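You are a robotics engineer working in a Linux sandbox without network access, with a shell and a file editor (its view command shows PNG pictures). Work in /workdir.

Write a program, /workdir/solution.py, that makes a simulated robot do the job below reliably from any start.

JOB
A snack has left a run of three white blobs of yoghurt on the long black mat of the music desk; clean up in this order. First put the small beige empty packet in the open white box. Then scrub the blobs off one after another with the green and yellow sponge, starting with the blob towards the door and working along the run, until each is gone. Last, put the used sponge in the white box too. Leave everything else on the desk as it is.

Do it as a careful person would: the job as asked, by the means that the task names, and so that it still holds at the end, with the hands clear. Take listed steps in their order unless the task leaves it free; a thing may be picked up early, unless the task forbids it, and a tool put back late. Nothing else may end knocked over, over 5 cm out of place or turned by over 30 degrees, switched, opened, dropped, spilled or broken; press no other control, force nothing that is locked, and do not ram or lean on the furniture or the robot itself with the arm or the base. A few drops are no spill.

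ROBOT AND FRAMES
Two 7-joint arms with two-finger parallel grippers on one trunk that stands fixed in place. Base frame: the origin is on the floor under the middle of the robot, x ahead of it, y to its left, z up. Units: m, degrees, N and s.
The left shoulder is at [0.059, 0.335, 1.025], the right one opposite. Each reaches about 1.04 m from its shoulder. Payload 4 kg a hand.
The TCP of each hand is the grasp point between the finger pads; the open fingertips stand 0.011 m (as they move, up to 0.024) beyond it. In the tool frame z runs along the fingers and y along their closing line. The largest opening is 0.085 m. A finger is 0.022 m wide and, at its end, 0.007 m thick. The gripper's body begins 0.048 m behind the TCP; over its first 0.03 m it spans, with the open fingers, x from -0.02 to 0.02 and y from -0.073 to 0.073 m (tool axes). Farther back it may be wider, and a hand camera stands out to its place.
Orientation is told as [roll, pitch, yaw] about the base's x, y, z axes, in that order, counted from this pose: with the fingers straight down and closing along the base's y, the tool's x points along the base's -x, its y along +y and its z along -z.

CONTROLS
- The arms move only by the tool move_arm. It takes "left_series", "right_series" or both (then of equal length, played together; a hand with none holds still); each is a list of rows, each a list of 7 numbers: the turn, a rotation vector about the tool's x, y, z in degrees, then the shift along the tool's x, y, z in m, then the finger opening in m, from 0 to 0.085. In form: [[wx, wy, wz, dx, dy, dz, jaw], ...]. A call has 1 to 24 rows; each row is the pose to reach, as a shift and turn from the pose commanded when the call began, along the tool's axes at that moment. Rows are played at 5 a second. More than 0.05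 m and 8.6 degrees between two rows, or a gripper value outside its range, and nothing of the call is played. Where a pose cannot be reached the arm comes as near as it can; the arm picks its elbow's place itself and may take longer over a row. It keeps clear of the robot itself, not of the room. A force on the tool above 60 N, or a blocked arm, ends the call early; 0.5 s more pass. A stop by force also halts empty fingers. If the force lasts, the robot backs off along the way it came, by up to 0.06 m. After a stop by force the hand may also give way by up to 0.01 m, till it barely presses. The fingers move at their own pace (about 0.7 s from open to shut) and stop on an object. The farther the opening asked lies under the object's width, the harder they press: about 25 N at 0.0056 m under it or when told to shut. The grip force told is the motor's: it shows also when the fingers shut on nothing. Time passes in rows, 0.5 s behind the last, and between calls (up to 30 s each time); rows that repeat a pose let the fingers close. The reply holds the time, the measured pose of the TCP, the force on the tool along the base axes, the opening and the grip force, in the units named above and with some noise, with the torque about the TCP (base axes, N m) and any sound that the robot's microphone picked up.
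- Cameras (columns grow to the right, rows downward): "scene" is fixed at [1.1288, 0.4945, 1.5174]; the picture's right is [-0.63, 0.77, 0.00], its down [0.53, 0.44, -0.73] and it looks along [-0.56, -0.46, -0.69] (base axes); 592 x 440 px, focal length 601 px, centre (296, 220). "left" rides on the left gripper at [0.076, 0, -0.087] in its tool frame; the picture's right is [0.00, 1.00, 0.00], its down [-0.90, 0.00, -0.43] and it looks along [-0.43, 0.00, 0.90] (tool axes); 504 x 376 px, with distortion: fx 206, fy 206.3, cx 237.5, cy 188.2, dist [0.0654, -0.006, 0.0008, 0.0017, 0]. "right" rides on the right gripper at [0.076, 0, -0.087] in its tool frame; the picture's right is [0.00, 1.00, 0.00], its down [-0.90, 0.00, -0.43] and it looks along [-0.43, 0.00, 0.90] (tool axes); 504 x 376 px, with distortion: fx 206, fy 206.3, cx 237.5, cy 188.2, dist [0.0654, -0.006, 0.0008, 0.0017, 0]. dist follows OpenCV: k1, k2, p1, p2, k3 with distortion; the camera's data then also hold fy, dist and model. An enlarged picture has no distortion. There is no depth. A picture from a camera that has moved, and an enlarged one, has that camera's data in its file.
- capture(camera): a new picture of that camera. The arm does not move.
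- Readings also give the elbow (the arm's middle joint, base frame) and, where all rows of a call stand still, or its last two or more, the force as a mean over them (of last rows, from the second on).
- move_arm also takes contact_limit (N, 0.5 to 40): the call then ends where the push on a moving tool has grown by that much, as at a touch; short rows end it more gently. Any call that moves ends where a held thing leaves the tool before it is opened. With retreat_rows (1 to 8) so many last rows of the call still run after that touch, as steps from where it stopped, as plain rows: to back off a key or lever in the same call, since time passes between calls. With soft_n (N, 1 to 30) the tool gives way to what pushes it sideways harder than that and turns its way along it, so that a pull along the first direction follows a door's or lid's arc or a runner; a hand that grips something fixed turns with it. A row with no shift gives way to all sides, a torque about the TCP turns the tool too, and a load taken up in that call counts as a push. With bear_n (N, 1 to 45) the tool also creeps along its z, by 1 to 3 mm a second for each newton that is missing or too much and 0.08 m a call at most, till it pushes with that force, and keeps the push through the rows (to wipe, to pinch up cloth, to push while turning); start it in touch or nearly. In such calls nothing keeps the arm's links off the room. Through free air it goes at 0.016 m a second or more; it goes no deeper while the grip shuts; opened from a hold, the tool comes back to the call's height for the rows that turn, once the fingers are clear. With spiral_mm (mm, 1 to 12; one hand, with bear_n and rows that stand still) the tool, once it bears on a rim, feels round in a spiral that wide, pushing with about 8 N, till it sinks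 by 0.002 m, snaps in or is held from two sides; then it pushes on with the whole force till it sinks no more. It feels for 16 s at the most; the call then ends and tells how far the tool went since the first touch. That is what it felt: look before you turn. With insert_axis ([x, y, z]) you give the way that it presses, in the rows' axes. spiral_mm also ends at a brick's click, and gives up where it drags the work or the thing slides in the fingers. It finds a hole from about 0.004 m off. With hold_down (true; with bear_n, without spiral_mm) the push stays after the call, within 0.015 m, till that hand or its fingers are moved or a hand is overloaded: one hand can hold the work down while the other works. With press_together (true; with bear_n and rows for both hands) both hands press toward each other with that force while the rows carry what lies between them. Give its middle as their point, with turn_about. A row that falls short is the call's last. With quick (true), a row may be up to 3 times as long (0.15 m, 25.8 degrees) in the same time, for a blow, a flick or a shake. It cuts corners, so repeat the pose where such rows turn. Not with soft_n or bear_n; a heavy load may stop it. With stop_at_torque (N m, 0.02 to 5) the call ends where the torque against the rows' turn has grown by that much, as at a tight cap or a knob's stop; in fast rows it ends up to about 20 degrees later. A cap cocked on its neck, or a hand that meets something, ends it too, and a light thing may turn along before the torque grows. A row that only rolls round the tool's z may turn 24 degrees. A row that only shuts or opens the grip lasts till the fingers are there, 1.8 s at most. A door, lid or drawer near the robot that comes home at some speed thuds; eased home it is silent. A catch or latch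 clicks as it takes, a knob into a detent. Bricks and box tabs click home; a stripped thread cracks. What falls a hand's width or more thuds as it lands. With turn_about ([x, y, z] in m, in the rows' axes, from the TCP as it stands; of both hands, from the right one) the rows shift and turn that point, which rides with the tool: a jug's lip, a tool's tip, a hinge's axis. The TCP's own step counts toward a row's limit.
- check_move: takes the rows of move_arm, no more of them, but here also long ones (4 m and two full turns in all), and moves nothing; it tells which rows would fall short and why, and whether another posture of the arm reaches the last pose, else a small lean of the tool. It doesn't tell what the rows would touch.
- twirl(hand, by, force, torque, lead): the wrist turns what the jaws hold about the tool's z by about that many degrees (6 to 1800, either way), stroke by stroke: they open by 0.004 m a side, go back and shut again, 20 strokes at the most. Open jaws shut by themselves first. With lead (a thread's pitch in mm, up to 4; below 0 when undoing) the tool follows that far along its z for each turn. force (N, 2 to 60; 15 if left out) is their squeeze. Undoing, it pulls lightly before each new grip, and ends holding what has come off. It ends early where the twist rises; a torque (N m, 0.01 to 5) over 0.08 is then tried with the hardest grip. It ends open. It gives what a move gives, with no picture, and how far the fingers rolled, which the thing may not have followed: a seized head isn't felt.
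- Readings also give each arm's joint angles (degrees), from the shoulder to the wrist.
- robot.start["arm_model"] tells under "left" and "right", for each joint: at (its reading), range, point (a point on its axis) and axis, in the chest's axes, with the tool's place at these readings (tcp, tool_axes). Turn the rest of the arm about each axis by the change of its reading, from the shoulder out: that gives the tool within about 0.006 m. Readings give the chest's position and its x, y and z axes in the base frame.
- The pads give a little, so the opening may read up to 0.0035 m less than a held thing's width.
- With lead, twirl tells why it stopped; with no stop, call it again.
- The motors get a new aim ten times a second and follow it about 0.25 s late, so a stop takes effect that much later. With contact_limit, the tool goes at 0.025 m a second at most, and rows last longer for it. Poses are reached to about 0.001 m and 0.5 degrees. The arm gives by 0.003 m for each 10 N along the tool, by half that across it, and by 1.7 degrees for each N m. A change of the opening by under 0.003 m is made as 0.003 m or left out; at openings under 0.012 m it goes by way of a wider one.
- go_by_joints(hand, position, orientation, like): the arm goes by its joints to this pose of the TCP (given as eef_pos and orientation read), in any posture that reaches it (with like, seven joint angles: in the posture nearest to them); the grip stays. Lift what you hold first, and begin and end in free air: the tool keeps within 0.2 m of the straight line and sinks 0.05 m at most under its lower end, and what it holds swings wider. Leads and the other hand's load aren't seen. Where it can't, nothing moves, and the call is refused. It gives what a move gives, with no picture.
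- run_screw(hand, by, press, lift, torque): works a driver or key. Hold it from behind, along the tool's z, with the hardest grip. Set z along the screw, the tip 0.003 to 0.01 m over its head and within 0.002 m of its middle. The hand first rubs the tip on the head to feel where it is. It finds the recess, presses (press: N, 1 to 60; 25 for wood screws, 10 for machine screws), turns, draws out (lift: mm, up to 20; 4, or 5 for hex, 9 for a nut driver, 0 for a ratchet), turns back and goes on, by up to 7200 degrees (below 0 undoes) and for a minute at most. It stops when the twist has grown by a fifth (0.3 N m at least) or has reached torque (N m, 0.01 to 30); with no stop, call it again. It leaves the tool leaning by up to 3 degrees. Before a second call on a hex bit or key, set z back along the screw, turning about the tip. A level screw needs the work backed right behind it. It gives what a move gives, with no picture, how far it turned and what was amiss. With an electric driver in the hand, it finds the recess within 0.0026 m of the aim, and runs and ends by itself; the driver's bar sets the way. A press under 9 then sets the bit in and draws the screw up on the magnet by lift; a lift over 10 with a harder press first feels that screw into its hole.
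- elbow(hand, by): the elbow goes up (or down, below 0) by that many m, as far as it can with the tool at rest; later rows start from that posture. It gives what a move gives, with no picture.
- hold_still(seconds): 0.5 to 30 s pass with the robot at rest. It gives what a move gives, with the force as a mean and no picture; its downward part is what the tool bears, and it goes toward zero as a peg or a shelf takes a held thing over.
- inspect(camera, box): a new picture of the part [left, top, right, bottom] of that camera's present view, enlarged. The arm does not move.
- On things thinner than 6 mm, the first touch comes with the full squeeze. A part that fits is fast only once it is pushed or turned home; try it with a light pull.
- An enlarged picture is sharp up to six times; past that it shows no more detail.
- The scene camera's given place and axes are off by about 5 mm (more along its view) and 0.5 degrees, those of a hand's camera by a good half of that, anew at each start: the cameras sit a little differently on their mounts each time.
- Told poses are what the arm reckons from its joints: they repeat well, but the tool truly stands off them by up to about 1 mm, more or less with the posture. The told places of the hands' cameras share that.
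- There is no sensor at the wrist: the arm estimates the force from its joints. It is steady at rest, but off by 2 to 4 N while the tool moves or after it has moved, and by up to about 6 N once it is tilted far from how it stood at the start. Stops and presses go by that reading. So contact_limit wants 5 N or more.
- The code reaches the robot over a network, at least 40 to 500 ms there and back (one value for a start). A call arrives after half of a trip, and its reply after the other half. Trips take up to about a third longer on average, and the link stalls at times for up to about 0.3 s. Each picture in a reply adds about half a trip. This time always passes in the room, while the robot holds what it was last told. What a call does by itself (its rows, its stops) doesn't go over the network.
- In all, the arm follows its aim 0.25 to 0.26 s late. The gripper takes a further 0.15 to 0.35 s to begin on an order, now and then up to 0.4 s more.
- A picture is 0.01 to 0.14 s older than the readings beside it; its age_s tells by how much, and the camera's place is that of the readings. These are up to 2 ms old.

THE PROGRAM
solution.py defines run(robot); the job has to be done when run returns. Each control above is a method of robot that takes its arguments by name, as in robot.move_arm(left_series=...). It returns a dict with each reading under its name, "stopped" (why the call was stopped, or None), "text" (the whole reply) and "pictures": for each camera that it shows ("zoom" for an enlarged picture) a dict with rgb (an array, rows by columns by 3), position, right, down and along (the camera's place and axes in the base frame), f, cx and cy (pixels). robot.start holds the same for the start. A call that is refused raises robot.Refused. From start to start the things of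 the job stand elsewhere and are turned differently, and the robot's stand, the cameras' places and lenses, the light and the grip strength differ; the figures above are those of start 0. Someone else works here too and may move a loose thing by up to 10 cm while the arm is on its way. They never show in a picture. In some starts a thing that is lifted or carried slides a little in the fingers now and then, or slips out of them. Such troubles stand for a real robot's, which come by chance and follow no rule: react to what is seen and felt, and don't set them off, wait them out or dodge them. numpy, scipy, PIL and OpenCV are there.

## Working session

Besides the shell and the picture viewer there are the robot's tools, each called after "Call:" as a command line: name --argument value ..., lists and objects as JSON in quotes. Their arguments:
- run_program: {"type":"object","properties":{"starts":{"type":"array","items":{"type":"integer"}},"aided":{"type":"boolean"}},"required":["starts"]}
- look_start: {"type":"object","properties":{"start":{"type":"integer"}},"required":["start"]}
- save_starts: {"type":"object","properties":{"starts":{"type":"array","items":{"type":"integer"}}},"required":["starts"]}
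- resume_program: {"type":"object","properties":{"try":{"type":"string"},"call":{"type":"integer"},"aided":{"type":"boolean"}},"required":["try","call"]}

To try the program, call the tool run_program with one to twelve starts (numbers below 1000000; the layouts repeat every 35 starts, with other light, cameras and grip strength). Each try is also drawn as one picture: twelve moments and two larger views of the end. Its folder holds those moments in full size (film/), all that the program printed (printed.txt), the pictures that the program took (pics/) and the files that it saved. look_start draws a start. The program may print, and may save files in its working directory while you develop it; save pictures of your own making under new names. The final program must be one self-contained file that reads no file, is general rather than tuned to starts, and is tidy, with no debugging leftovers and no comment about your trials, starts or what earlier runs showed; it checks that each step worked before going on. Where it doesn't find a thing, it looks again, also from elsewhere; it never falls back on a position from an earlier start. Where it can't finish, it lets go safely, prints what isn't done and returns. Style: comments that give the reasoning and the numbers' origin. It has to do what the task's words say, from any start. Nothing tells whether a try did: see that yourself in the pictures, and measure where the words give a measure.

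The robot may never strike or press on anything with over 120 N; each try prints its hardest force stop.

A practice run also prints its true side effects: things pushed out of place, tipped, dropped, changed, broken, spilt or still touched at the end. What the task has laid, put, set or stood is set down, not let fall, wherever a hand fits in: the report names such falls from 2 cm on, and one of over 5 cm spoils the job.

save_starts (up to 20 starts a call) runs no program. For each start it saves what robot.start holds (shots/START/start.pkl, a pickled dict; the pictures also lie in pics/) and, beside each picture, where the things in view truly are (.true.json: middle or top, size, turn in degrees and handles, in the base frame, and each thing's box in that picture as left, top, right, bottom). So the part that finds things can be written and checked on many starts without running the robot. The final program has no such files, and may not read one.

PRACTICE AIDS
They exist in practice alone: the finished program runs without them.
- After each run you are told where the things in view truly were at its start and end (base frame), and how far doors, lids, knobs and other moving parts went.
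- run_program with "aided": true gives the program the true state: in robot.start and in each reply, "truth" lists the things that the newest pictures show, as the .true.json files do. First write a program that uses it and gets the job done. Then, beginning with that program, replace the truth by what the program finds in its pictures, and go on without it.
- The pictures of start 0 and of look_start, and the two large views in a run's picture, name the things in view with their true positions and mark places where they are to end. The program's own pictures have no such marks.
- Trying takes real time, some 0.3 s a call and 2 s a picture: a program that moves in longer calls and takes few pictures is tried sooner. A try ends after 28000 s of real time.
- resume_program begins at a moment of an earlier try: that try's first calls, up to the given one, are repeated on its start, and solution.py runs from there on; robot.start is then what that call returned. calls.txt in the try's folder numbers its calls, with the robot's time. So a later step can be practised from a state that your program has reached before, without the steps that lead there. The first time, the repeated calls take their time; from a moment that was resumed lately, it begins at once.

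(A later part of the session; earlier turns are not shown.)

View /workdir/view/a.png

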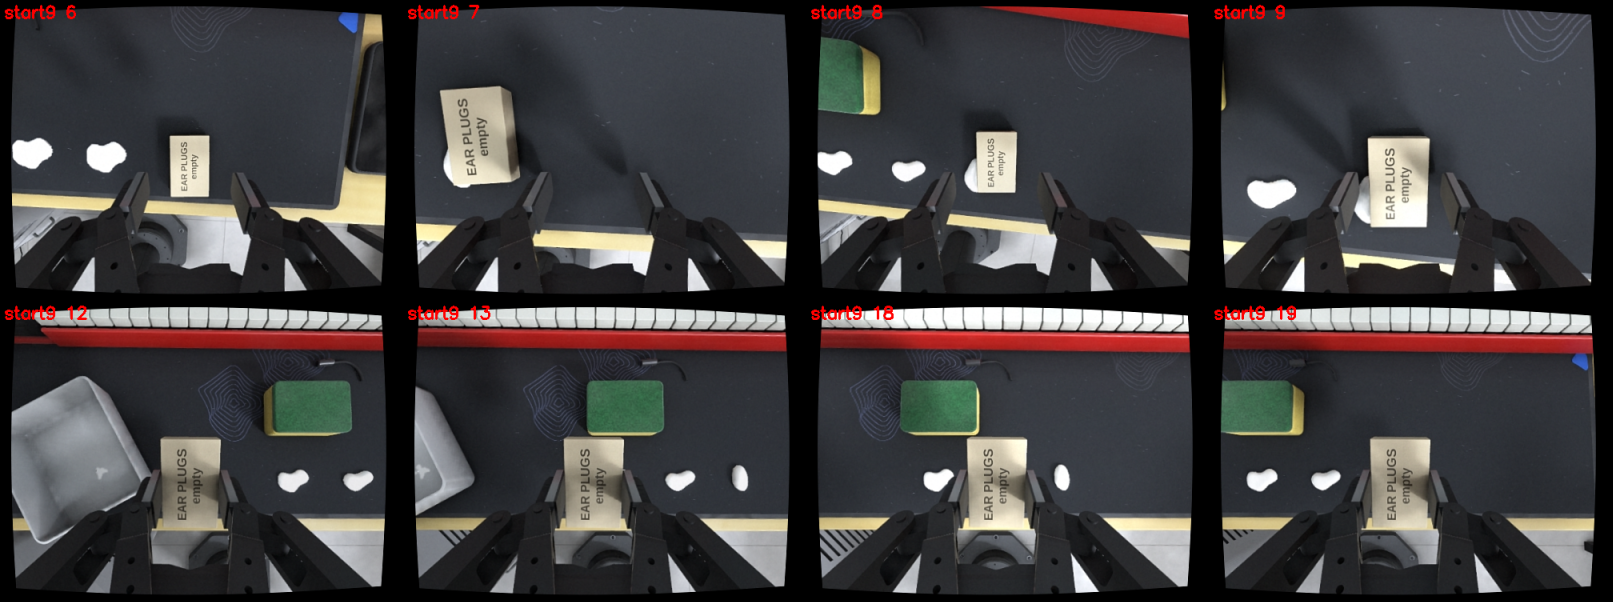

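```bash
cd /workdir && wc -l src/main.py && sed -n 1,420p src/main.py
```

```text
1099 src/main.py
"""Clean the music desk: packet into the box, blobs scrubbed off from the door's end, sponge into the box.

All that the job needs is bright or coloured and lies on a black mat. So the hand cameras' pictures are laid flat on
the mat's plane, and blocks of known size are fitted to the outlines there. The hand on the box's side (the worker)
fills the box and scrubs; the other (the helper) passes on what the worker cannot take, and watches the scrubbing.

Lengths are in m, angles in degrees, places in the base frame. A pose is [x, y, z, yaw, pitch, roll, jaw] of a TCP.
"""
from dataclasses import dataclass, replace
from functools import cached_property, lru_cache
from itertools import combinations, product

import cv2
import numpy as np
from scipy.optimize import least_squares
from scipy.spatial.transform import Rotation


@dataclass(frozen=True)
class Kind:
    """A thing of the job. Its size tells it from the others and undoes the perspective."""
    name: str
    size: tuple
    corner: float = 0.0
    soft: bool = False


PACKET = Kind('packet', (0.070, 0.044, 0.016))
SPONGE = Kind('sponge', (0.094, 0.064, 0.032), corner=0.005, soft=True)
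BOX = Kind('box', (0.150, 0.135, 0.050), corner=0.015)
BOX_WALL = 0.003     # thickness of the box's walls and floor
BLOB_RADIUS = 0.025  # a blob is at most 0.05 across
USUAL_Z = 0.753      # a 3 mm mat on a desk of standard height; checked by triangulation

WRIST = 0.3095       # from the wrist's bend to the TCP, by the arm's model
REACH = 0.722        # from shoulder to wrist; at 0.735 the arm is straight and follows badly
CRUISE = 0.070       # over the mat, for all that travels: 0.02 above the box, the tallest thing on it
TOUCH = 6.0          # N that end a descent; the force reading errs by up to 4 N in motion
OPEN = 0.085


class Setback(Exception):
    """A step went wrong and may be tried again after a new look."""


class Stuck(Exception):
    """The job cannot go on."""


# ---------------------------------------------------------------------------------------------------------- geometry

def heading(yaw):
    return np.array([np.cos(np.radians(yaw)), np.sin(np.radians(yaw))])


def axes_of(attitude):
    """The tool's axes at (yaw, pitch, roll). A pitch above 0 leans the wrist towards heading(yaw), camera on top."""
    return Rotation.from_euler('ZYX', attitude, degrees=True).as_matrix() @ np.diag([-1.0, 1.0, -1.0])


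def placed(points, pose):
    """Points of the tool frame in the base frame."""
    return points @ axes_of(pose[3:6]).T + pose[:3]


def shifted(pose, xy=(0, 0), z=0.0):
    return pose + [*xy, z, 0, 0, 0, 0]


def with_jaw(pose, jaw):
    return np.r_[pose[:6], jaw]


def line(start, end, step=0.035):
    """The poses from start to end, in steps well within a row's limits of 0.05 m and 8.6 degrees."""
    count = int(max(np.linalg.norm((end - start)[:3]) / step, np.abs(end - start)[3:6].sum() / 7.5)) + 1
    return [with_jaw(pose, end[6]) for pose in np.linspace(start, end, count + 1)[1:]]


def tip_length(jaw):
    """How far the fingertips stand beyond the TCP: 0.011 open and 0.024 shut, on the arc of a 57 mm link."""
    return np.sqrt(0.05715 ** 2 - (jaw / 2 - 0.0049) ** 2) - 0.0325


def hand_parts(jaw):
    """The hand as blocks in the tool frame, each given by its 8 corners."""
    tip, face = tip_length(jaw), jaw / 2
    spans = [((-0.020, 0.020), (-face - 0.040, face + 0.040), (-0.065, -0.048)),  # palm and inner links
             ((-0.040, 0.040), (-0.073, 0.073), (-0.125, -0.065)),                # outer links and body
             ((-0.054, 0.097), (-0.017, 0.017), (-0.125, -0.083)),                # camera and its holder
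             ((-0.046, 0.078), (-0.046, 0.046), (-0.180, -0.125))]                # wrist
    for s in (-1, 1):
        spans += [((-0.011, 0.011), (s * face, s * (face + 0.007)), (tip - 0.041, tip)),                 # pad
                  ((-0.0075, 0.0075), (s * face, s * (face + 0.0145)), (tip - 0.041, tip - 0.006)),      # finger
                  ((-0.0135, 0.0135), (s * (face - 0.01), s * (face + 0.0325)), (-0.048, tip - 0.041))]  # knuckle
    return np.array([list(product(*span)) for span in spans])


@lru_cache(maxsize=None)
def hand_points(jaw):
    """Points along the edges of the hand's parts, for measuring clearances."""
    edges = [(a, b) for a, b in combinations(range(8), 2) if a ^ b in (1, 2, 4)]
    return np.vstack([np.linspace(part[a], part[b], 9) for part in hand_parts(jaw) for a, b in edges])


@dataclass(frozen=True)
class Block:
    """A thing that stands level: its middle, the heading of its first side, its size and the height of its foot."""
    xy: np.ndarray
    yaw: float
    size: tuple
    foot: float
    corner: float = 0.0

    @property
    def top(self):
        return self.foot + self.size[2]

    @property
    def sides(self):
        return np.array([heading(self.yaw), heading(self.yaw + 90)])

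    def vertices(self):
        """The corners of its foot in their order round it, then those of its top. A rounded thing has a smaller foot."""
        half = np.array(self.size[:2]) / 2 - self.corner
        arc = heading(np.add.outer((0, 90, 180, 270), (10, 45, 80) if self.corner else (45,)).ravel()).T
        return np.vstack([np.c_[(half * np.sign(arc) + radius * arc) @ self.sides + self.xy, np.full(len(arc), z)]
                          for radius, z in ((0.75 * self.corner, self.foot), (self.corner, self.top))])

    def outline(self):
        """Points round its widest part, at the height of its foot."""
        ring = np.split(self.vertices(), 2)[1] - (0, 0, self.size[2])
        return np.linspace(ring, np.roll(ring, -1, 0), 12).reshape(-1, 3)

    def swollen(self, by):
        return replace(self, size=tuple(np.add(self.size, (2 * by, 2 * by, by))))

    def beside(self, points):
        """How far the points lie outside its footprint; below 0 inside."""
        out = np.abs((points[..., :2] - self.xy) @ self.sides.T) - np.array(self.size[:2]) / 2 + self.corner
        return np.linalg.norm(np.maximum(out, 0), axis=-1) + np.minimum(out.max(-1), 0) - self.corner

    def off(self, other):
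        """How far it lies from another: the farthest that a corner is from the other's nearest."""
        return np.linalg.norm(self.vertices()[:, None, :2] - other.vertices()[:, :2], axis=2).min(1).max()


@dataclass(frozen=True)
class Grip:
    """A way to hold a thing: its size (along the pads, between them, upwards) and how the hand leans."""
    kind: Kind
    size: tuple
    pitch: float
    roll: float

    @property
    def shut(self):
        # Fully shut fingers would squeeze the sponge out and press the packet with 25 N. These give 6 and 10 N.
        return self.size[1] * 0.625 if self.kind.soft else self.size[1] - 0.0045

    @property
    def loose(self):
        """The opening that lets go where there is little room."""
        return self.size[1] + (0.012 if self.kind.soft else 0.005)

    @property
    def wide(self):
        """The opening for going down round the thing."""
        return min(OPEN, self.size[1] + 0.02)

    @cached_property
    def offset(self):
        """The TCP's place from the middle of the thing's foot, at yaw 0."""
        axes = axes_of((0, self.pitch, self.roll))
        lowest = min((hand_parts(jaw) @ axes[2]).min() for jaw in (self.shut, self.wide))
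        tip = tip_length(self.shut) * axes[:, 2]
        # The tips go as deep as the mat allows; under the sponge's they leave room for it to be pressed down.
        # Only a thing that stands on end is taken higher up, to keep it out of the palm.
        z = max((0.0065 if self.kind.soft else 0.003) - lowest, self.size[2] - 0.045 - tip[2])
        middle_of_touch = tip + axes[:, 2] / axes[2, 2] * (self.size[2] - z - tip[2]) / 2
        return np.r_[-middle_of_touch[:2], z]

    def block(self, xy, yaw, foot):
        return Block(np.asarray(xy), yaw, self.size, foot, self.kind.corner)

    def corners(self, margin=0.0):
        """The held thing's corners in the tool frame."""
        block = Block(np.zeros(2), 0, np.add(self.size, 2 * margin), -margin)
        return (block.vertices() - self.offset) @ axes_of((0, self.pitch, self.roll))

    def pose(self, xy, yaw, foot, tilt=0, lean=0):
        """The pose that stands the thing there; with the hand's pitch and roll changed, on its lowest corner."""
        attitude = (yaw, self.pitch + tilt, self.roll + lean)
        corners = self.corners() @ axes_of(attitude).T
        return np.r_[xy - corners.mean(0)[:2], foot - corners[:, 2].min(), attitude, self.shut]


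# -------------------------------------------------------------------------------------------------------- perception

def disc(cells):
    return cv2.getStructuringElement(cv2.MORPH_ELLIPSE, (cells, cells))


def grown(mask, cells):
    return cv2.dilate(mask.astype(np.uint8), disc(2 * cells + 1)) > 0


def shrunk(mask, cells):
    return ~grown(~mask, cells)


def opened(mask, cells=2):
    return grown(shrunk(mask, cells), cells)


def patches(mask, least):
    """The mask's connected parts of at least so many cells, the largest first."""
    count, labels, stats, _ = cv2.connectedComponentsWithStats(mask.astype(np.uint8))
    areas = stats[:, cv2.CC_STAT_AREA]
    return [labels == i for i in sorted(range(1, count), key=lambda i: -areas[i]) if areas[i] >= least]


def cast(eye, points, z):
    """Where the rays from the eye through the points meet the height z."""
    return eye[:2] + (points[..., :2] - eye[:2]) * (eye[2] - z) / (eye[2] - points[..., 2:])


def mounted(eye, axes, mount):
    """A camera's place and axes after its mounting error: a shift and a rotation vector in its own axes."""
    return eye + mount[:3] @ axes, Rotation.from_rotvec(mount[3:]).as_matrix() @ axes


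def beyond_hull(points, corners):
    """How far the points lie outside the corners' convex hull; below 0 inside."""
    hull = corners[cv2.convexHull(corners.astype(np.float32), returnPoints=False)[:, 0]]
    edges = np.roll(hull, -1, 0) - hull
    normals = edges[:, ::-1] * (1, -1) / np.linalg.norm(edges, axis=1, keepdims=True)
    return (points @ normals.T - (hull * normals).sum(1)).max(1)


class Picture:
    """A picture by an arm's camera as an ideal pinhole view, with the blocks that hid parts of it."""

    def __init__(self, arm, data, hiding):
        self.arm, self.hiding = arm, hiding
        self.told = np.array(data['position'], float), np.array([data['right'], data['down'], data['along']], float)
        # The told centre counts from the picture's edge, OpenCV from the middle of the first pixel.
        self.lens = np.array([[data['f'], 0, data['cx'] - 0.5],
                              [0, data.get('fy', data['f']), data['cy'] - 0.5], [0, 0, 1]])
        self.rgb = np.ascontiguousarray(data['rgb'], np.uint8)
        self.filled = np.full(self.rgb.shape[:2], 255, np.uint8)
        if 'dist' in data:
            self.rgb, self.filled = (cv2.undistort(image, self.lens, np.array(data['dist'], float))
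                                     for image in (self.rgb, self.filled))

    @property
    def camera(self):
        return mounted(*self.told, self.arm.mount)

    def pixels(self, points):
        eye, axes = self.camera
        scaled = (points - eye) @ axes.T @ self.lens.T
        return scaled[..., :2] / scaled[..., 2:]

    def clear(self):
        """The pixels that show the room. A margin of 5 covers an error of 2.5 mm in the fingertips' place."""
        eye, axes = self.camera
        clear = self.filled.copy()
        for block in self.hiding:
            if ((block - eye) @ axes[2]).min() > 0.002:
                cv2.fillConvexPoly(clear, cv2.convexHull(np.clip(self.pixels(block), -2e4, 2e4).astype(np.int32)), 0)
        return shrunk(clear == 255, 5)

    def door(self):
        """The heading of the door, the one large area of orange-brown wood that is not on the desk, or None."""
        hue, saturation, value = np.moveaxis(cv2.cvtColor(cv2.blur(self.rgb, (3, 3)), cv2.COLOR_RGB2HSV), 2, 0)
        rows, columns = np.indices(hue.shape)
        rays = np.dstack([columns, rows, np.ones(hue.shape)]) @ np.linalg.inv(self.lens).T @ self.camera[1]
        rays /= np.linalg.norm(rays, axis=2, keepdims=True)
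        # OpenCV's hue runs to 180: the keyboard's red lies under 4, the desk's yellow over 18.
        wood = (hue >= 5) & (hue <= 16) & (saturation > 110) & (value > 40) & (rays[..., 2] > -0.6)
        found = patches(opened(wood), 0.01 * wood.size)
        return rays[found[0]].mean(0)[:2] if found else None


class View:
    """A picture laid flat on the mat's plane in cells of 1 mm (rows along x, columns along y), sorted by colour."""
    CELL = 0.001

    def __init__(self, picture, bounds, z):
        self.eye, axes = picture.camera
        self.origin, self.z = bounds[0], z
        rows, columns = (int(n) for n in (bounds[1] - bounds[0]) / self.CELL)
        plane = np.column_stack([(0, self.CELL, 0), (self.CELL, 0, 0), np.r_[self.origin, z] - self.eye])
        rgb, clear = (cv2.warpPerspective(image, picture.lens @ axes @ plane, (columns, rows),
                                          flags=cv2.INTER_LINEAR | cv2.WARP_INVERSE_MAP)
                      for image in (picture.rgb, picture.clear().astype(np.uint8)))
        self.seen = clear > 0
        self.seen[[0, -1]] = self.seen[:, [0, -1]] = False
        rgb = cv2.GaussianBlur(rgb.astype(np.float32), (0, 0), 0.8) + 1
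        # Exposure and colour cast differ from picture to picture, so all colours are taken relative to the mat's.
        level = rgb.sum(2)
        dark = self.seen & (level <= 2 * np.percentile(level[self.seen], 25)) if self.seen.any() else level > 0
        r, g, b = np.moveaxis(rgb / np.median(rgb[dark], axis=0), 2, 0)
        light = (r + g + b) / 3 * self.seen
        # Lit things are 3 to 5 times as bright as the mat; their shaded sides keep only their colour. Warmth is
        # 0.1 for white, 0.3 for beige and 0.7 for yellow. Where even blue is burnt out, the thing is white.
        warmth = np.where(rgb[..., 2] > 245, 0, np.log((r + g) / 2 / b))
        self.red = self.seen & (r > 2 * g) & (r > 1.5)
        green = self.seen & (g - np.maximum(r, b) > 0.08 + 0.11 * light) & (rgb[..., 2] < 245)
        warm = (light > 0.9) & (warmth > 0.18) & ~self.red
        self.white = (light > 1.9) & (np.abs(warmth) <= 0.18) & ~green
        # Opening drops grain and the thin lines printed on the mat; closing joins the sponge's two layers.
        self.green = opened(green)
        self.spongy = shrunk(grown(opened(green | warm & (warmth > 0.45)), 2), 2)
        self.beige = opened(warm & ~grown(self.spongy, 1))
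        self.bare = self.seen & (light < 2.1) & ~opened((light > 1.6) | green | warm | self.red)

    def places(self, mask):
        return self.origin + np.argwhere(mask) * self.CELL

    def shadow(self, block):
        """The cells that the block covers in this view."""
        cells = np.clip((cast(self.eye, block.vertices(), self.z) - self.origin) / self.CELL, -2e4, 2e4)
        mask = np.zeros(self.seen.shape, np.uint8)
        return cv2.fillConvexPoly(mask, cv2.convexHull(np.round(cells[:, ::-1]).astype(np.int32)), 1) > 0

    def whole(self, patch):
        return self.seen[grown(patch, 2)].all()

    def blobs(self):
        """The middles of the white patches of a blob's size (about 1300 cells) with bare mat all round."""
        return [self.places(patch).mean(0) for patch in patches(opened(self.white), 600)
                if patch.sum() < 2200 and self.bare[grown(patch, 6) & ~grown(patch, 4)].mean() > 0.97]

    def colour(self, kind):
        return {PACKET: self.beige, SPONGE: self.spongy, BOX: self.white}[kind]

    def find(self, kind):
        """The thing as a block, if it shows well enough to fit one."""
        length, width, height = kind.size
        flat = Block(np.zeros(2), 0, kind.size, self.z, kind.corner)
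        # A small thing that has fallen may stand on a side.
        ways = [flat] if kind is BOX else [flat, replace(flat, size=(length, height, width)),
                                           replace(flat, size=(width, height, length))]
        found = patches(self.colour(kind), 8000 if kind is BOX else 800)[:2]
        if kind is PACKET:
            # Overexposed, it looks white; then only its size tells it from the blobs and the box.
            found += [patch for patch in patches(opened(self.white | self.beige), 2800)
                      if patch.sum() < 6500 and self.whole(patch)]
        plain = self.seen if kind is SPONGE else self.seen & ~grown(self.spongy, 3)
        return next(filter(None, (self.fit(patch, shape, plain) for patch in found for shape in ways)), None)

    def guess(self, kind):
        """A rough block for a thing that is in full view but fits no outline, as when it leans on something."""
        for patch in patches(self.colour(kind), 0.6 * kind.size[0] * kind.size[1] / self.CELL ** 2)[:1]:
            if self.whole(patch):
                cells = np.c_[self.places(patch), np.full(patch.sum(), self.z)]
                middle, (a, b), turn = cv2.minAreaRect(cast(self.eye, cells, self.z + kind.size[2]).astype(np.float32))
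                return Block(np.array(middle), turn + 90 * (b > a), kind.size, self.z, kind.corner)
        return None

    def fit(self, patch, shape, plain):
        """The shape, moved so that its outline matches the patch's border where that is in plain view, or None."""
        contours = cv2.findContours(patch.astype(np.uint8), cv2.RETR_EXTERNAL, cv2.CHAIN_APPROX_NONE)[0]
        cells = np.vstack(contours)[::2, 0, ::-1]
        # The things are convex, so dents in the border are shade or something in front of them.
        true_edge = (beyond_hull(cells, cells) > -3) & shrunk(plain, 2)[cells[:, 0], cells[:, 1]]
        border = self.origin + cells[true_edge] * self.CELL
        if len(border) < 40:
            return None

        def block_at(pose):
            return replace(shape, xy=pose[:2] / 1000, yaw=pose[2] % 180)

        def misfit(pose):
            """In mm. Blur swells a patch by 1 mm, give or take 2; the last unknown stands for that."""
            beyond = 1000 * beyond_hull(border, cast(self.eye, block_at(pose).vertices(), self.z))
            return np.r_[beyond - 1 - 2 * np.tanh(pose[3]), np.full(8, pose[3])]

        def cost(fit):
            return np.minimum(fit.fun ** 2, 16).mean()

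        inside = self.places(patch)
        middle = 1000 * cast(self.eye, np.r_[inside.mean(0), self.z], shape.top - shape.size[2] / 3)
        turn = cv2.minAreaRect(inside.astype(np.float32))[2]
        fits = sorted((least_squares(misfit, [*middle, yaw, 0], loss='soft_l1', max_nfev=25)
                       for yaw in turn + np.arange(0, 180, 45)), key=cost)
        block = block_at(fits[0].x)
        rival = min((cost(fit) for fit in fits if block_at(fit.x).off(block) > 0.006), default=np.inf)
        covered = self.shadow(block)
        in_view = (covered & self.seen).sum() / cv2.contourArea(cv2.convexHull(
            (cast(self.eye, block.vertices(), self.z) / self.CELL).astype(np.float32)))
        # Most of the border must lie on the outline, no other pose may come near, and half the thing must show.
        if cost(fits[0]) < 3 and rival > 1.5 * cost(fits[0]) + 0.7 and in_view > 0.5 and not self.rules_out(block):
            return block
        return None

    def rules_out(self, block):
        """Whether bare mat reaches in where the block's top should be. Shade within a bright rim does not count."""
        lid = replace(block, foot=block.top - 0.006, size=(*block.size[:2], 0.006))
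        outside, inside = ~self.shadow(block.swollen(0.005)), self.shadow(lid.swollen(-0.005))
        bare = patches(opened(self.bare, 3), 150)
        return sum((patch & inside).sum() for patch in bare if (patch & outside).any()) > 120

    def overflows(self, kind, block):
        """Whether the thing's colour runs on from the block over more than a blob's area could account for."""
        outside, inside = ~self.shadow(block.swollen(0.006)), self.shadow(block)
        beyond = sum((patch & outside).sum() for patch in patches(self.colour(kind), 150) if (patch & inside).any())
        return beyond > (1500 if kind is BOX else 300)


def calibrate(pictures, desk):
    """Finds the cameras' mounting errors and the mat's height from the blobs, which all pictures must agree on."""
    arms = list({picture.arm.name: picture.arm for picture in pictures}.values())
    sights = []
    for picture in pictures:
        eye, axes = picture.camera
        for xy in desk.view(picture).blobs():
            gaps = np.linalg.norm(np.array(desk.blobs) - xy, axis=1)
```

```bash
cd /workdir && sed -n 420,800p src/main.py
```

```text
            gaps = np.linalg.norm(np.array(desk.blobs) - xy, axis=1)
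            if gaps.min() < BLOB_RADIUS:
                sights.append((picture, axes @ (np.r_[xy, desk.z] - eye), gaps.argmin()))

    def errors(values, z):
        mounts, blobs = values[:12].reshape(2, 6), values[12:18].reshape(3, 2)
        misses = []
        for picture, ray, index in sights:
            eye, axes = mounted(*picture.told, mounts[arms.index(picture.arm)])
            misses.append(cast(eye, eye + ray @ axes, values[18] if z is None else z) - blobs[index])
        # Each is weighed by its spread: a blob's middle is seen to 0.6 mm, a mount is off by 2 mm and 0.3 degrees.
        return np.r_[np.ravel(misses) / 0.0006, (mounts / np.repeat([0.002, 0.005], 3)).ravel(),
                     (values[12:18] - np.ravel(desk.blobs)) / 0.05, (values[18] - USUAL_Z) / 0.05]

    values = least_squares(errors, np.r_[np.zeros(12), np.ravel(desk.blobs), desk.z], args=(None,), loss='soft_l1').x
    # The height comes out within about 5 mm. If that bears out the standard height, the latter is the more exact.
    desk.z = USUAL_Z if abs(values[18] - USUAL_Z) < 0.008 else values[18]
    values = least_squares(errors, values, args=(desk.z,), loss='soft_l1').x
    for arm, mount in zip(arms, values[:12].reshape(2, 6)):
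        arm.mount = mount


# -------------------------------------------------------------------------------------------- the desk, and planning

def gap(beside, above):
    """The least distance of points from a solid, given how far each lies beside it and above it."""
    return (np.hypot(np.maximum(beside, 0), np.maximum(above, 0)) + np.minimum(np.maximum(beside, above), 0)).min()


class Desk:
    """What is known of the desk, and the poses that follow from it."""

    def __init__(self):
        self.z = USUAL_Z
        self.bounds = None    # the open part of the mat: its least and its greatest (x, y)
        self.keyboard = None  # the keyboard's front: x as a polynomial of y
        self.blobs = []       # the middles of those that are left
        self.things = {}      # by kind: the things that lie where they were last seen
        self.seen_from = {}   # by kind: the distance from which that was

    def view(self, picture):
        return View(picture, self.bounds, self.z)

    def survey(self, pictures):
        """Finds the mat, as the dark area before the keyboard's red front, and the blobs; tells if all were found."""
        views = [View(picture, np.array([[0.45, -0.62], [1.0, 0.62]]), self.z) for picture in pictures]
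        red, bare, green, spongy = (np.any([getattr(view, name) for view in views], axis=0)
                                    for name in ('red', 'bare', 'green', 'spongy'))
        fronts = patches(opened(red), 3000)
        if not fronts:
            return False
        columns = np.flatnonzero(fronts[0].any(0))
        near = fronts[0].argmax(0)[columns]
        # Where something hides the front, it seems farther off: a second fit leaves those columns out.
        shown = near < np.polyval(np.polyfit(columns, near, 1), columns) + 2
        back = np.polyval(np.polyfit(columns[shown], near[shown], 1), np.arange(red.shape[1]))
        rows = np.arange(red.shape[0])[:, None]
        mats = patches(bare & (rows < back) & grown(fronts[0], 5).any(0), 20000)
        if not mats:
            return False
        front = int(np.median(mats[0].argmax(0)[mats[0].any(0)]))
        # Dark things adjoin the mat, so its ends are told by the desk's wood: a yellow with no green next to it.
        wood = opened(spongy & ~grown(green, 40) & (rows > front + 10) & (rows < back), 4)
        sides = np.flatnonzero(wood.sum(0) > 20)
        after = np.searchsorted(sides, np.argwhere(mats[0])[:, 1].mean())
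        if not 0 < after < len(sides):
            return False
        ends = sides[after - 1:after + 1]
        origin = views[0].origin
        self.keyboard = np.polyfit(origin[1] + ends * View.CELL, origin[0] + back[ends] * View.CELL, 1)
        self.bounds = origin + np.array([[front + 3, ends[0] + 10], [back[ends].mean(), ends[1] - 8]]) * View.CELL
        sights = np.reshape([xy for picture in pictures for xy in self.view(picture).blobs()], (-1, 2))
        same = np.linalg.norm(sights[:, None] - sights, axis=2) < 1.5 * BLOB_RADIUS
        self.blobs = [sights[group].mean(0) for group in np.unique(same, axis=0)]
        return len(self.blobs) == 3

    def update(self, picture, held=None):
        """Takes in what a picture shows of the things, and forgets those that have left their places."""
        view = self.view(picture)
        for kind in (kind for kind in (BOX, PACKET, SPONGE) if kind is not held):
            old, new = self.things.get(kind), view.find(kind)
            if new is not None:
                distance = np.linalg.norm(view.eye - [*new.xy, self.z])
                if old is not None and new.off(old) < 0.005 and distance > self.seen_from[kind] + 0.03:
                    continue
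            elif old is None or view.rules_out(old) or view.overflows(kind, old):
                new, distance = None if kind is BOX else view.guess(kind), np.inf
            else:
                continue
            if kind is BOX and old is not None and (new is None or new.off(old) > 0.008):
                self.things = {other: block for other, block in self.things.items() if old.beside(block.xy) > 0}
            self.things.pop(kind, None)
            if new is not None:
                if kind is not BOX and BOX in self.things and self.things[BOX].beside(new.xy) < 0:
                    new = replace(new, foot=max(new.foot, self.z + BOX_WALL))
                self.things[kind], self.seen_from[kind] = new, distance

    def in_box(self, kind):
        return self.things[BOX].beside(self.things[kind].vertices()).max() < 0.004

    def blob_block(self, xy):
        return Block(xy, 0, (2 * BLOB_RADIUS, 2 * BLOB_RADIUS, 0.004), self.z, BLOB_RADIUS)

    def residue(self, picture, blob, spared):
        """The places (one for each square mm) where yoghurt is left round a blob, the blobs to be spared aside."""
        bounds = np.clip([blob - 3 * BLOB_RADIUS, blob + 3 * BLOB_RADIUS], *self.bounds)
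        view = View(picture, bounds, self.z)
        if view.seen[view.shadow(self.blob_block(blob))].mean() < 0.95:
            raise Setback('the scrubbed place is not in view')
        left = view.white
        for block in [*self.things.values(), *map(self.blob_block, spared)]:
            left = left & ~grown(view.shadow(block), 10)
        return view.places(np.any([np.zeros_like(left), *patches(left, 2)], axis=0))

    def clearance(self, points, but=(), blobs=True):
        """How near the points come to anything on the desk, except the kinds named."""
        y, z = points[:, 1], points[:, 2]
        # Over the keyboard hang a microphone and a screen, so it counts as a wall. Past the mat's ends stand
        # things that are up to 0.1 high at their near edges.
        gaps = [(np.polyval(self.keyboard, y) - points[:, 0]).min(),
                gap(np.minimum(y - self.bounds[0, 1], self.bounds[1, 1] - y) + 0.015, z - self.z - 0.1)]
        blocks = [block for kind, block in self.things.items() if kind not in but]
        for block in blocks + [self.blob_block(xy) for xy in self.blobs if blobs]:
            beside = block.beside(points)
            if block is self.things.get(BOX) and beside[z.argmin()] < 0:
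                beside = -beside - BOX_WALL
            gaps.append(gap(beside, z - block.top))
        return min(gaps)

    def hand_clearance(self, pose, **exceptions):
        return self.clearance(placed(hand_points(round(pose[6], 4)), pose), **exceptions)

    def grasps(self, arm, kind, block, lasting=False):
        """The (cost, grip, pose) by which the arm can take the block, the best first.

        The arms are too short for an upright hand, so it leans: along the pads at no cost, across them only a
        little. Lasting grips, for scrubbing and for the narrow box, take the thing's shorter side.
        """
        length, width, height = block.size
        ways = [((length, width, height), 0), ((width, length, height), 90)]
        ways = [way for way in ways if way[0][1] < OPEN - 0.01 and not (lasting and way[0][1] > way[0][0])]
        pitches = (25, 30, 35) if kind.soft and lasting else (0, 10, 15, 20, 25, 30, 35)
        # A roll lifts one pad off a flat thing: by 4 mm of the packet's 16 at 5 degrees.
        rolls = (0, -4, 4, -8, 8, -11, 11, -14, 14) if kind.soft else (0,) if lasting else (0, -5, 5)
        found = []
        for (size, turn), pitch, roll in product(ways, pitches, rolls):
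            grip = Grip(kind, size, pitch, roll)
            for yaw in arm.yaws(block.yaw + turn):
                pose = grip.pose(block.xy, yaw, block.foot)
                if arm.stretch(pose) < REACH:
                    room = self.hand_clearance(with_jaw(pose, grip.wide), but=[kind])
                    cost = (abs(pitch - (30 if kind.soft else 15)) / 10 + abs(roll) / 2.5 + 1.5 * (size[1] > size[0])
                            + 400 * max(0, 0.010 - room) + 50 * max(0, arm.stretch(pose) - REACH + 0.015))
                    # Grazing a blob is the last resort; touching anything else is out of the question.
                    if room > 0.002 or self.hand_clearance(with_jaw(pose, grip.wide), but=[kind], blobs=False) > 0.002:
                        found.append((cost, grip, pose))
        return sorted(found, key=lambda grasp: grasp[0])

    def suits(self, worker, grip):
        """Whether the worker can do the rest of the job with this grip."""
        if grip.size[1] > grip.size[0]:
            return False
        return grip.kind is PACKET or all(self.stroke(worker, grip, blob) is not None for blob in self.blobs)

    def lasting_grasp(self, worker, kind, block):
        return next((grasp for grasp in self.grasps(worker, kind, block, True) if self.suits(worker, grasp[1])), None)

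    def relay(self, carrier, grip, worker):
        """A pose that lays the carrier's load on a free place where the worker can take it well, or None."""
        (front, right), (back, left) = self.bounds
        options = []
        for xy in map(np.array, product(np.arange(front + 0.045, back - 0.07, 0.012), np.arange(right, left, 0.02))):
            towards = worker.shoulder[:2] - xy
            room = self.clearance(np.array([[*xy, self.z]]), but=[grip.kind])
            if room > 0.03 and not (BOX in self.things and self.things[BOX].beside(xy) < 0):
                # With its length towards the worker's shoulder, all the hand's lean adds to the reach.
                along = np.degrees(np.arctan2(towards[1], towards[0])) + 90 * (grip.size[1] > grip.size[0])
                cost = 20 * max(0, np.linalg.norm(towards) - 0.74) - 40 * min(room, 0.07)
                options += [(cost + abs(turn) / 40, xy, yaw)
                            for turn in (0, -20, 20, -40, 40) for yaw in carrier.yaws(along + turn)]
        for _, xy, yaw in sorted(options, key=lambda option: option[0]):
            pose, block = grip.pose(xy, yaw, self.z), grip.block(xy, yaw, self.z)
            if carrier.stretch(pose) > REACH or np.linalg.norm(worker.shoulder[:2] - xy) > REACH + 0.6 * WRIST:
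                continue
            # Dark clutter such as a cable does not show on the mat, so the strip along the keyboard is left alone.
            outline = block.outline()
            if (front + 0.015 < outline[:, 0].min() and outline[:, 0].max() < back - 0.045
                    and self.clearance(outline, but=[grip.kind]) > 0.012
                    and self.hand_clearance(with_jaw(pose, grip.wide), but=[grip.kind]) > 0.008
                    and self.lasting_grasp(worker, grip.kind, block)):
                return pose
        return None

    def stowing(self, arm, grip):
        """The pose that sets the load down in the box and the one in which the fingers have let go, or None.

        The packet goes to one end, so that the sponge can lie flat beside it; failing that, the sponge lies on it.
        Near a wall the knuckles must stay above the rim. For that the load may be tilted, to touch down with one
        end, as long as its middle has no more than 12 mm to settle.
        """
        box, packet = self.things[BOX], self.things.get(PACKET)
        floor = self.z + BOX_WALL
        # The finger at the wall stays where it is while the squeezed sponge is let go, so the hand moves inwards.
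        give = (grip.loose - grip.shut) / 2 if grip.kind.soft else 0
        places = []
        for turn, shift in product((90, 0), np.arange(-0.036, 0.037, 0.003)):
            for yaw in arm.yaws(box.yaw + turn):
                across = heading(yaw + 90)
                xy, inwards = box.xy + shift * across, -np.sign(shift) * min(give, abs(shift)) * across
                if grip.kind is PACKET or packet is None:
                    places.append((-300 * (abs(shift) + box.size[turn == 0] / 2), xy, yaw, floor, inwards, []))
                    continue
                room = self.clearance(grip.block(xy, yaw, floor).outline())
                if room > 0.001:
                    places.append((-300 * min(room, 0.008), xy, yaw, floor, inwards, []))
                places.append((10 + 300 * np.linalg.norm(xy - packet.xy), xy, yaw, packet.top, 0 * across, [PACKET]))
        leans = []
        for tilt, lean in product((0, -5, -10, -15, -20, 10, 15), (0, -5, 5, -10, 10)):
            corners = grip.corners() @ axes_of((0, grip.pitch + tilt, grip.roll + lean))[2]
            settling = np.ptp(corners) / 2 - grip.size[2] / 2
            if settling <= 0.012 and -5 <= grip.pitch + tilt <= 40:
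                leans.append((100 * settling + abs(lean) / 10, tilt, lean))
        for place, (_, tilt, lean) in sorted(product(places, leans), key=lambda pair: pair[0][0] + pair[1][0]):
            _, xy, yaw, foot, inwards, under = place
            down = grip.pose(xy, yaw, foot, tilt, lean)
            free = with_jaw(shifted(down, inwards), grip.loose)
            if (max(arm.stretch(down), arm.stretch(free)) < REACH and self.hand_clearance(free, but=[PACKET]) > 0.004
                    and self.hand_clearance(down, but=under) > 0.004
                    and self.clearance(grip.block(xy, yaw, foot).outline(), but=[PACKET]) > 0.005):
                return down, free
        return None

    def stroke(self, arm, grip, spot, spared=()):
        """The ring of poses that takes the sponge once round over the spot, just touching the mat, or None."""
        shifts = 0.007 * np.arange(-3, 4)
        options = []
        for yaw, dx, dy, radius in product(arm.side * np.arange(110, 211, 10), shifts, shifts, (0.014, 0.008)):
            xy = np.array([max(spot[0], self.bounds[0, 0] + 0.035) + dx, spot[1] + dy])
            # Lengthwise across the run, the sponge keeps off the next blob and the hand leans towards the robot.
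            near = min((grip.block(xy, yaw, self.z).beside(blob) for blob in spared), default=1.0)
            cost = (150 * np.hypot(dx, dy) + abs(abs(yaw) - 165) / 40 + 250 * (0.014 - radius)
                    + 200 * max(0, BLOB_RADIUS + radius + 0.003 - near))
            options.append((cost, xy, yaw, radius))
        options.sort(key=lambda option: option[0])
        # If the box stands too near to keep clear of it, it may be nudged by a few mm.
        for margin, (_, xy, yaw, radius) in product((0.005, -0.006), options):
            pose, outline = grip.pose(xy, yaw, self.z), grip.block(xy, yaw, self.z).outline()
            ring = [shifted(pose, radius * heading(angle)) for angle in range(0, 360, 60)]
            if (arm.stretch(pose) + radius < REACH
                    and self.clearance(outline, but=[SPONGE], blobs=False) > radius + margin
                    and all(self.hand_clearance(step, but=[SPONGE], blobs=False) > margin for step in ring)):
                return ring
        return None


# ---------------------------------------------------------------------------------------------------------- the arms

class Arm:
    """An arm with its hand and camera."""

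    def __init__(self, robot, name):
        self.robot, self.name = robot, name
        self.side = 1 if name == 'left' else -1
        self.shoulder = np.array(robot.start['chest position']) + (0.059, 0.335 * self.side, 0)
        self.mount = np.zeros(6)  # the camera's mounting error
        self.grip = None          # how it holds its load, if it has one
        self.aim = np.zeros(7)    # the commanded pose, from which rows count
        self.note(robot.start)
        self.aim = with_jaw(self.pose, OPEN)

    def note(self, reply):
        roll, pitch, yaw = reply[f'{self.name}_orientation']
        yaw += 360 * round((self.aim[3] - yaw) / 360)
        self.pose = np.array([*reply[f'{self.name}_eef_pos'], yaw, pitch, roll, reply[f'{self.name}_width']])
        self.squeeze = reply[f'{self.name}_grip_force']

    def yaws(self, yaw):
        """The yaws within the wrist's range that lay the pads along this heading."""
        return [each for each in yaw % 180 + np.arange(-360, 360, 180) if 70 <= self.side * each <= 270]

    def wrist(self, pose):
        return placed(np.array([0, 0, -WRIST]), pose) - self.shoulder

    def stretch(self, pose):
        return np.linalg.norm(self.wrist(pose))

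    def blocks(self, pose, margin=0.0):
        """The hand's parts and its load at that pose."""
        load = [self.grip.corners(margin)] if self.grip else []
        return placed(np.array([*hand_parts(pose[6]), *load]), pose)

    def holds(self):
        """Fingers that were not told to shut fully press only while something is between them."""
        return self.grip is not None and self.squeeze > 1.5

    def play(self, poses, **options):
        """Moves through the poses; tells why it was stopped, if it was. A load that is lost is a setback."""
        for start in range(0, len(poses), 24):
            part, axes = poses[start:start + 24], axes_of(self.aim[3:6])
            rows = [np.r_[Rotation.from_matrix(axes.T @ axes_of(pose[3:6])).as_rotvec(degrees=True),
                          (pose - self.aim)[:3] @ axes, pose[6]].tolist() for pose in part]
            reply = self.robot.move_arm(**{f'{self.name}_series': rows}, **options)
            self.aim = part[-1]
            self.note(reply)
            if reply['stopped']:
                self.aim = with_jaw(self.pose, self.aim[6])
            if self.grip and not self.holds():
                lost, self.grip = self.grip.kind, None
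                raise Setback(f'the {lost.name} slipped out of the {self.name} hand')
            if reply['stopped']:
                return reply['stopped']
        return None

    def travel(self, goal, over):
        """Goes to the goal, or to the place above it, with hand and load no lower than the height given."""
        def lifted(pose):
            pose = shifted(pose, z=max(0, over - self.blocks(pose)[..., 2].min()))
            wrist = self.wrist(pose)
            allowed = np.sqrt((REACH + 0.003) ** 2 - wrist[2] ** 2)
            return shifted(pose, wrist[:2] * min(0, allowed / np.linalg.norm(wrist[:2]) - 1))

        end = lifted(goal)
        for _ in range(3):
            # Straight up first; the repeated pose keeps the lagging arm from cutting the corner.
            start = lifted(self.aim)
            way = [*line(self.aim, start, 0.02), start] if start[2] > self.aim[2] + 0.005 else []
            stopped = self.play(way + [lifted(pose) for pose in line(start, end)])
            if not stopped and not self.is_at(end, 0.003):
                self.note(self.robot.hold_still(seconds=0.7))
            if not stopped and self.is_at(end, 0.003):
                return
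            # After a stop or a row that fell short, the commanded pose is known only by the reading.
            self.aim = with_jaw(self.pose, self.aim[6])
        if not self.is_at(end, 0.008):
            raise Setback(f'the {self.name} hand did not get where it was sent')

    def is_at(self, pose, tolerance):
        """A degree counts as 2 mm, which is what it moves the ends of the hand."""
        error = np.abs(self.pose - pose)
        return np.linalg.norm(error[:3]) < tolerance and 0.002 * error[3:6].max() < tolerance

    def lower(self, goal):
        """Goes down to the goal till it touches something; tells by how much it stayed above it."""
        self.play(line(self.aim, with_jaw(goal, self.aim[6]), 0.02), contact_limit=TOUCH)
        return self.pose[2] - goal[2]

    def close(self, grip):
        self.play([with_jaw(self.aim, grip.shut)] * 2)
        # The pads give by up to 3.5 mm. Any other width means that the thing is askew, or that it is something else.
        if self.squeeze < 1.5 or abs(self.pose[6] - grip.shut) > 0.007:
            self.release(with_jaw(self.aim, grip.wide))
            raise Setback(f'the {self.name} hand got no proper hold on the {grip.kind.name}')
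        self.grip = grip

    def release(self, pose):
        self.grip = None
        self.play([with_jaw(self.aim, pose[6])] * 2 if np.allclose(self.aim[:6], pose[:6]) else
                  [*np.linspace(self.aim, pose, 5)[1:], pose, pose])

    def swing(self, pose):
        """Goes by the joints into a posture with the elbow up and the last joint near the middle of its range."""
        reply = self.robot.go_by_joints(hand=self.name, position=pose[:3].tolist(),
                                        orientation=[0.0, float(pose[4]), float((pose[3] + 180) % 360 - 180)],
                                        like=[5 + 15 * self.side, 35, 0, 85, 0, 25, 0])
        self.aim = with_jaw(pose, self.aim[6])
        self.note(reply)
        self.aim = with_jaw(self.pose, self.aim[6])


# ----------------------------------------------------------------------------------------------------------- the job

class Job:
    """The steps. Each starts from what is held and seen, so that it can be begun again after a setback."""

    def __init__(self, robot):
        self.robot, self.desk = robot, Desk()
        self.arms = self.worker, self.helper = Arm(robot, 'left'), Arm(robot, 'right')
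        self.stains = []  # the blobs, by their numbers, of which more than a few drops stayed

    def persist(self, step, *arguments):
        for _ in range(8):
```

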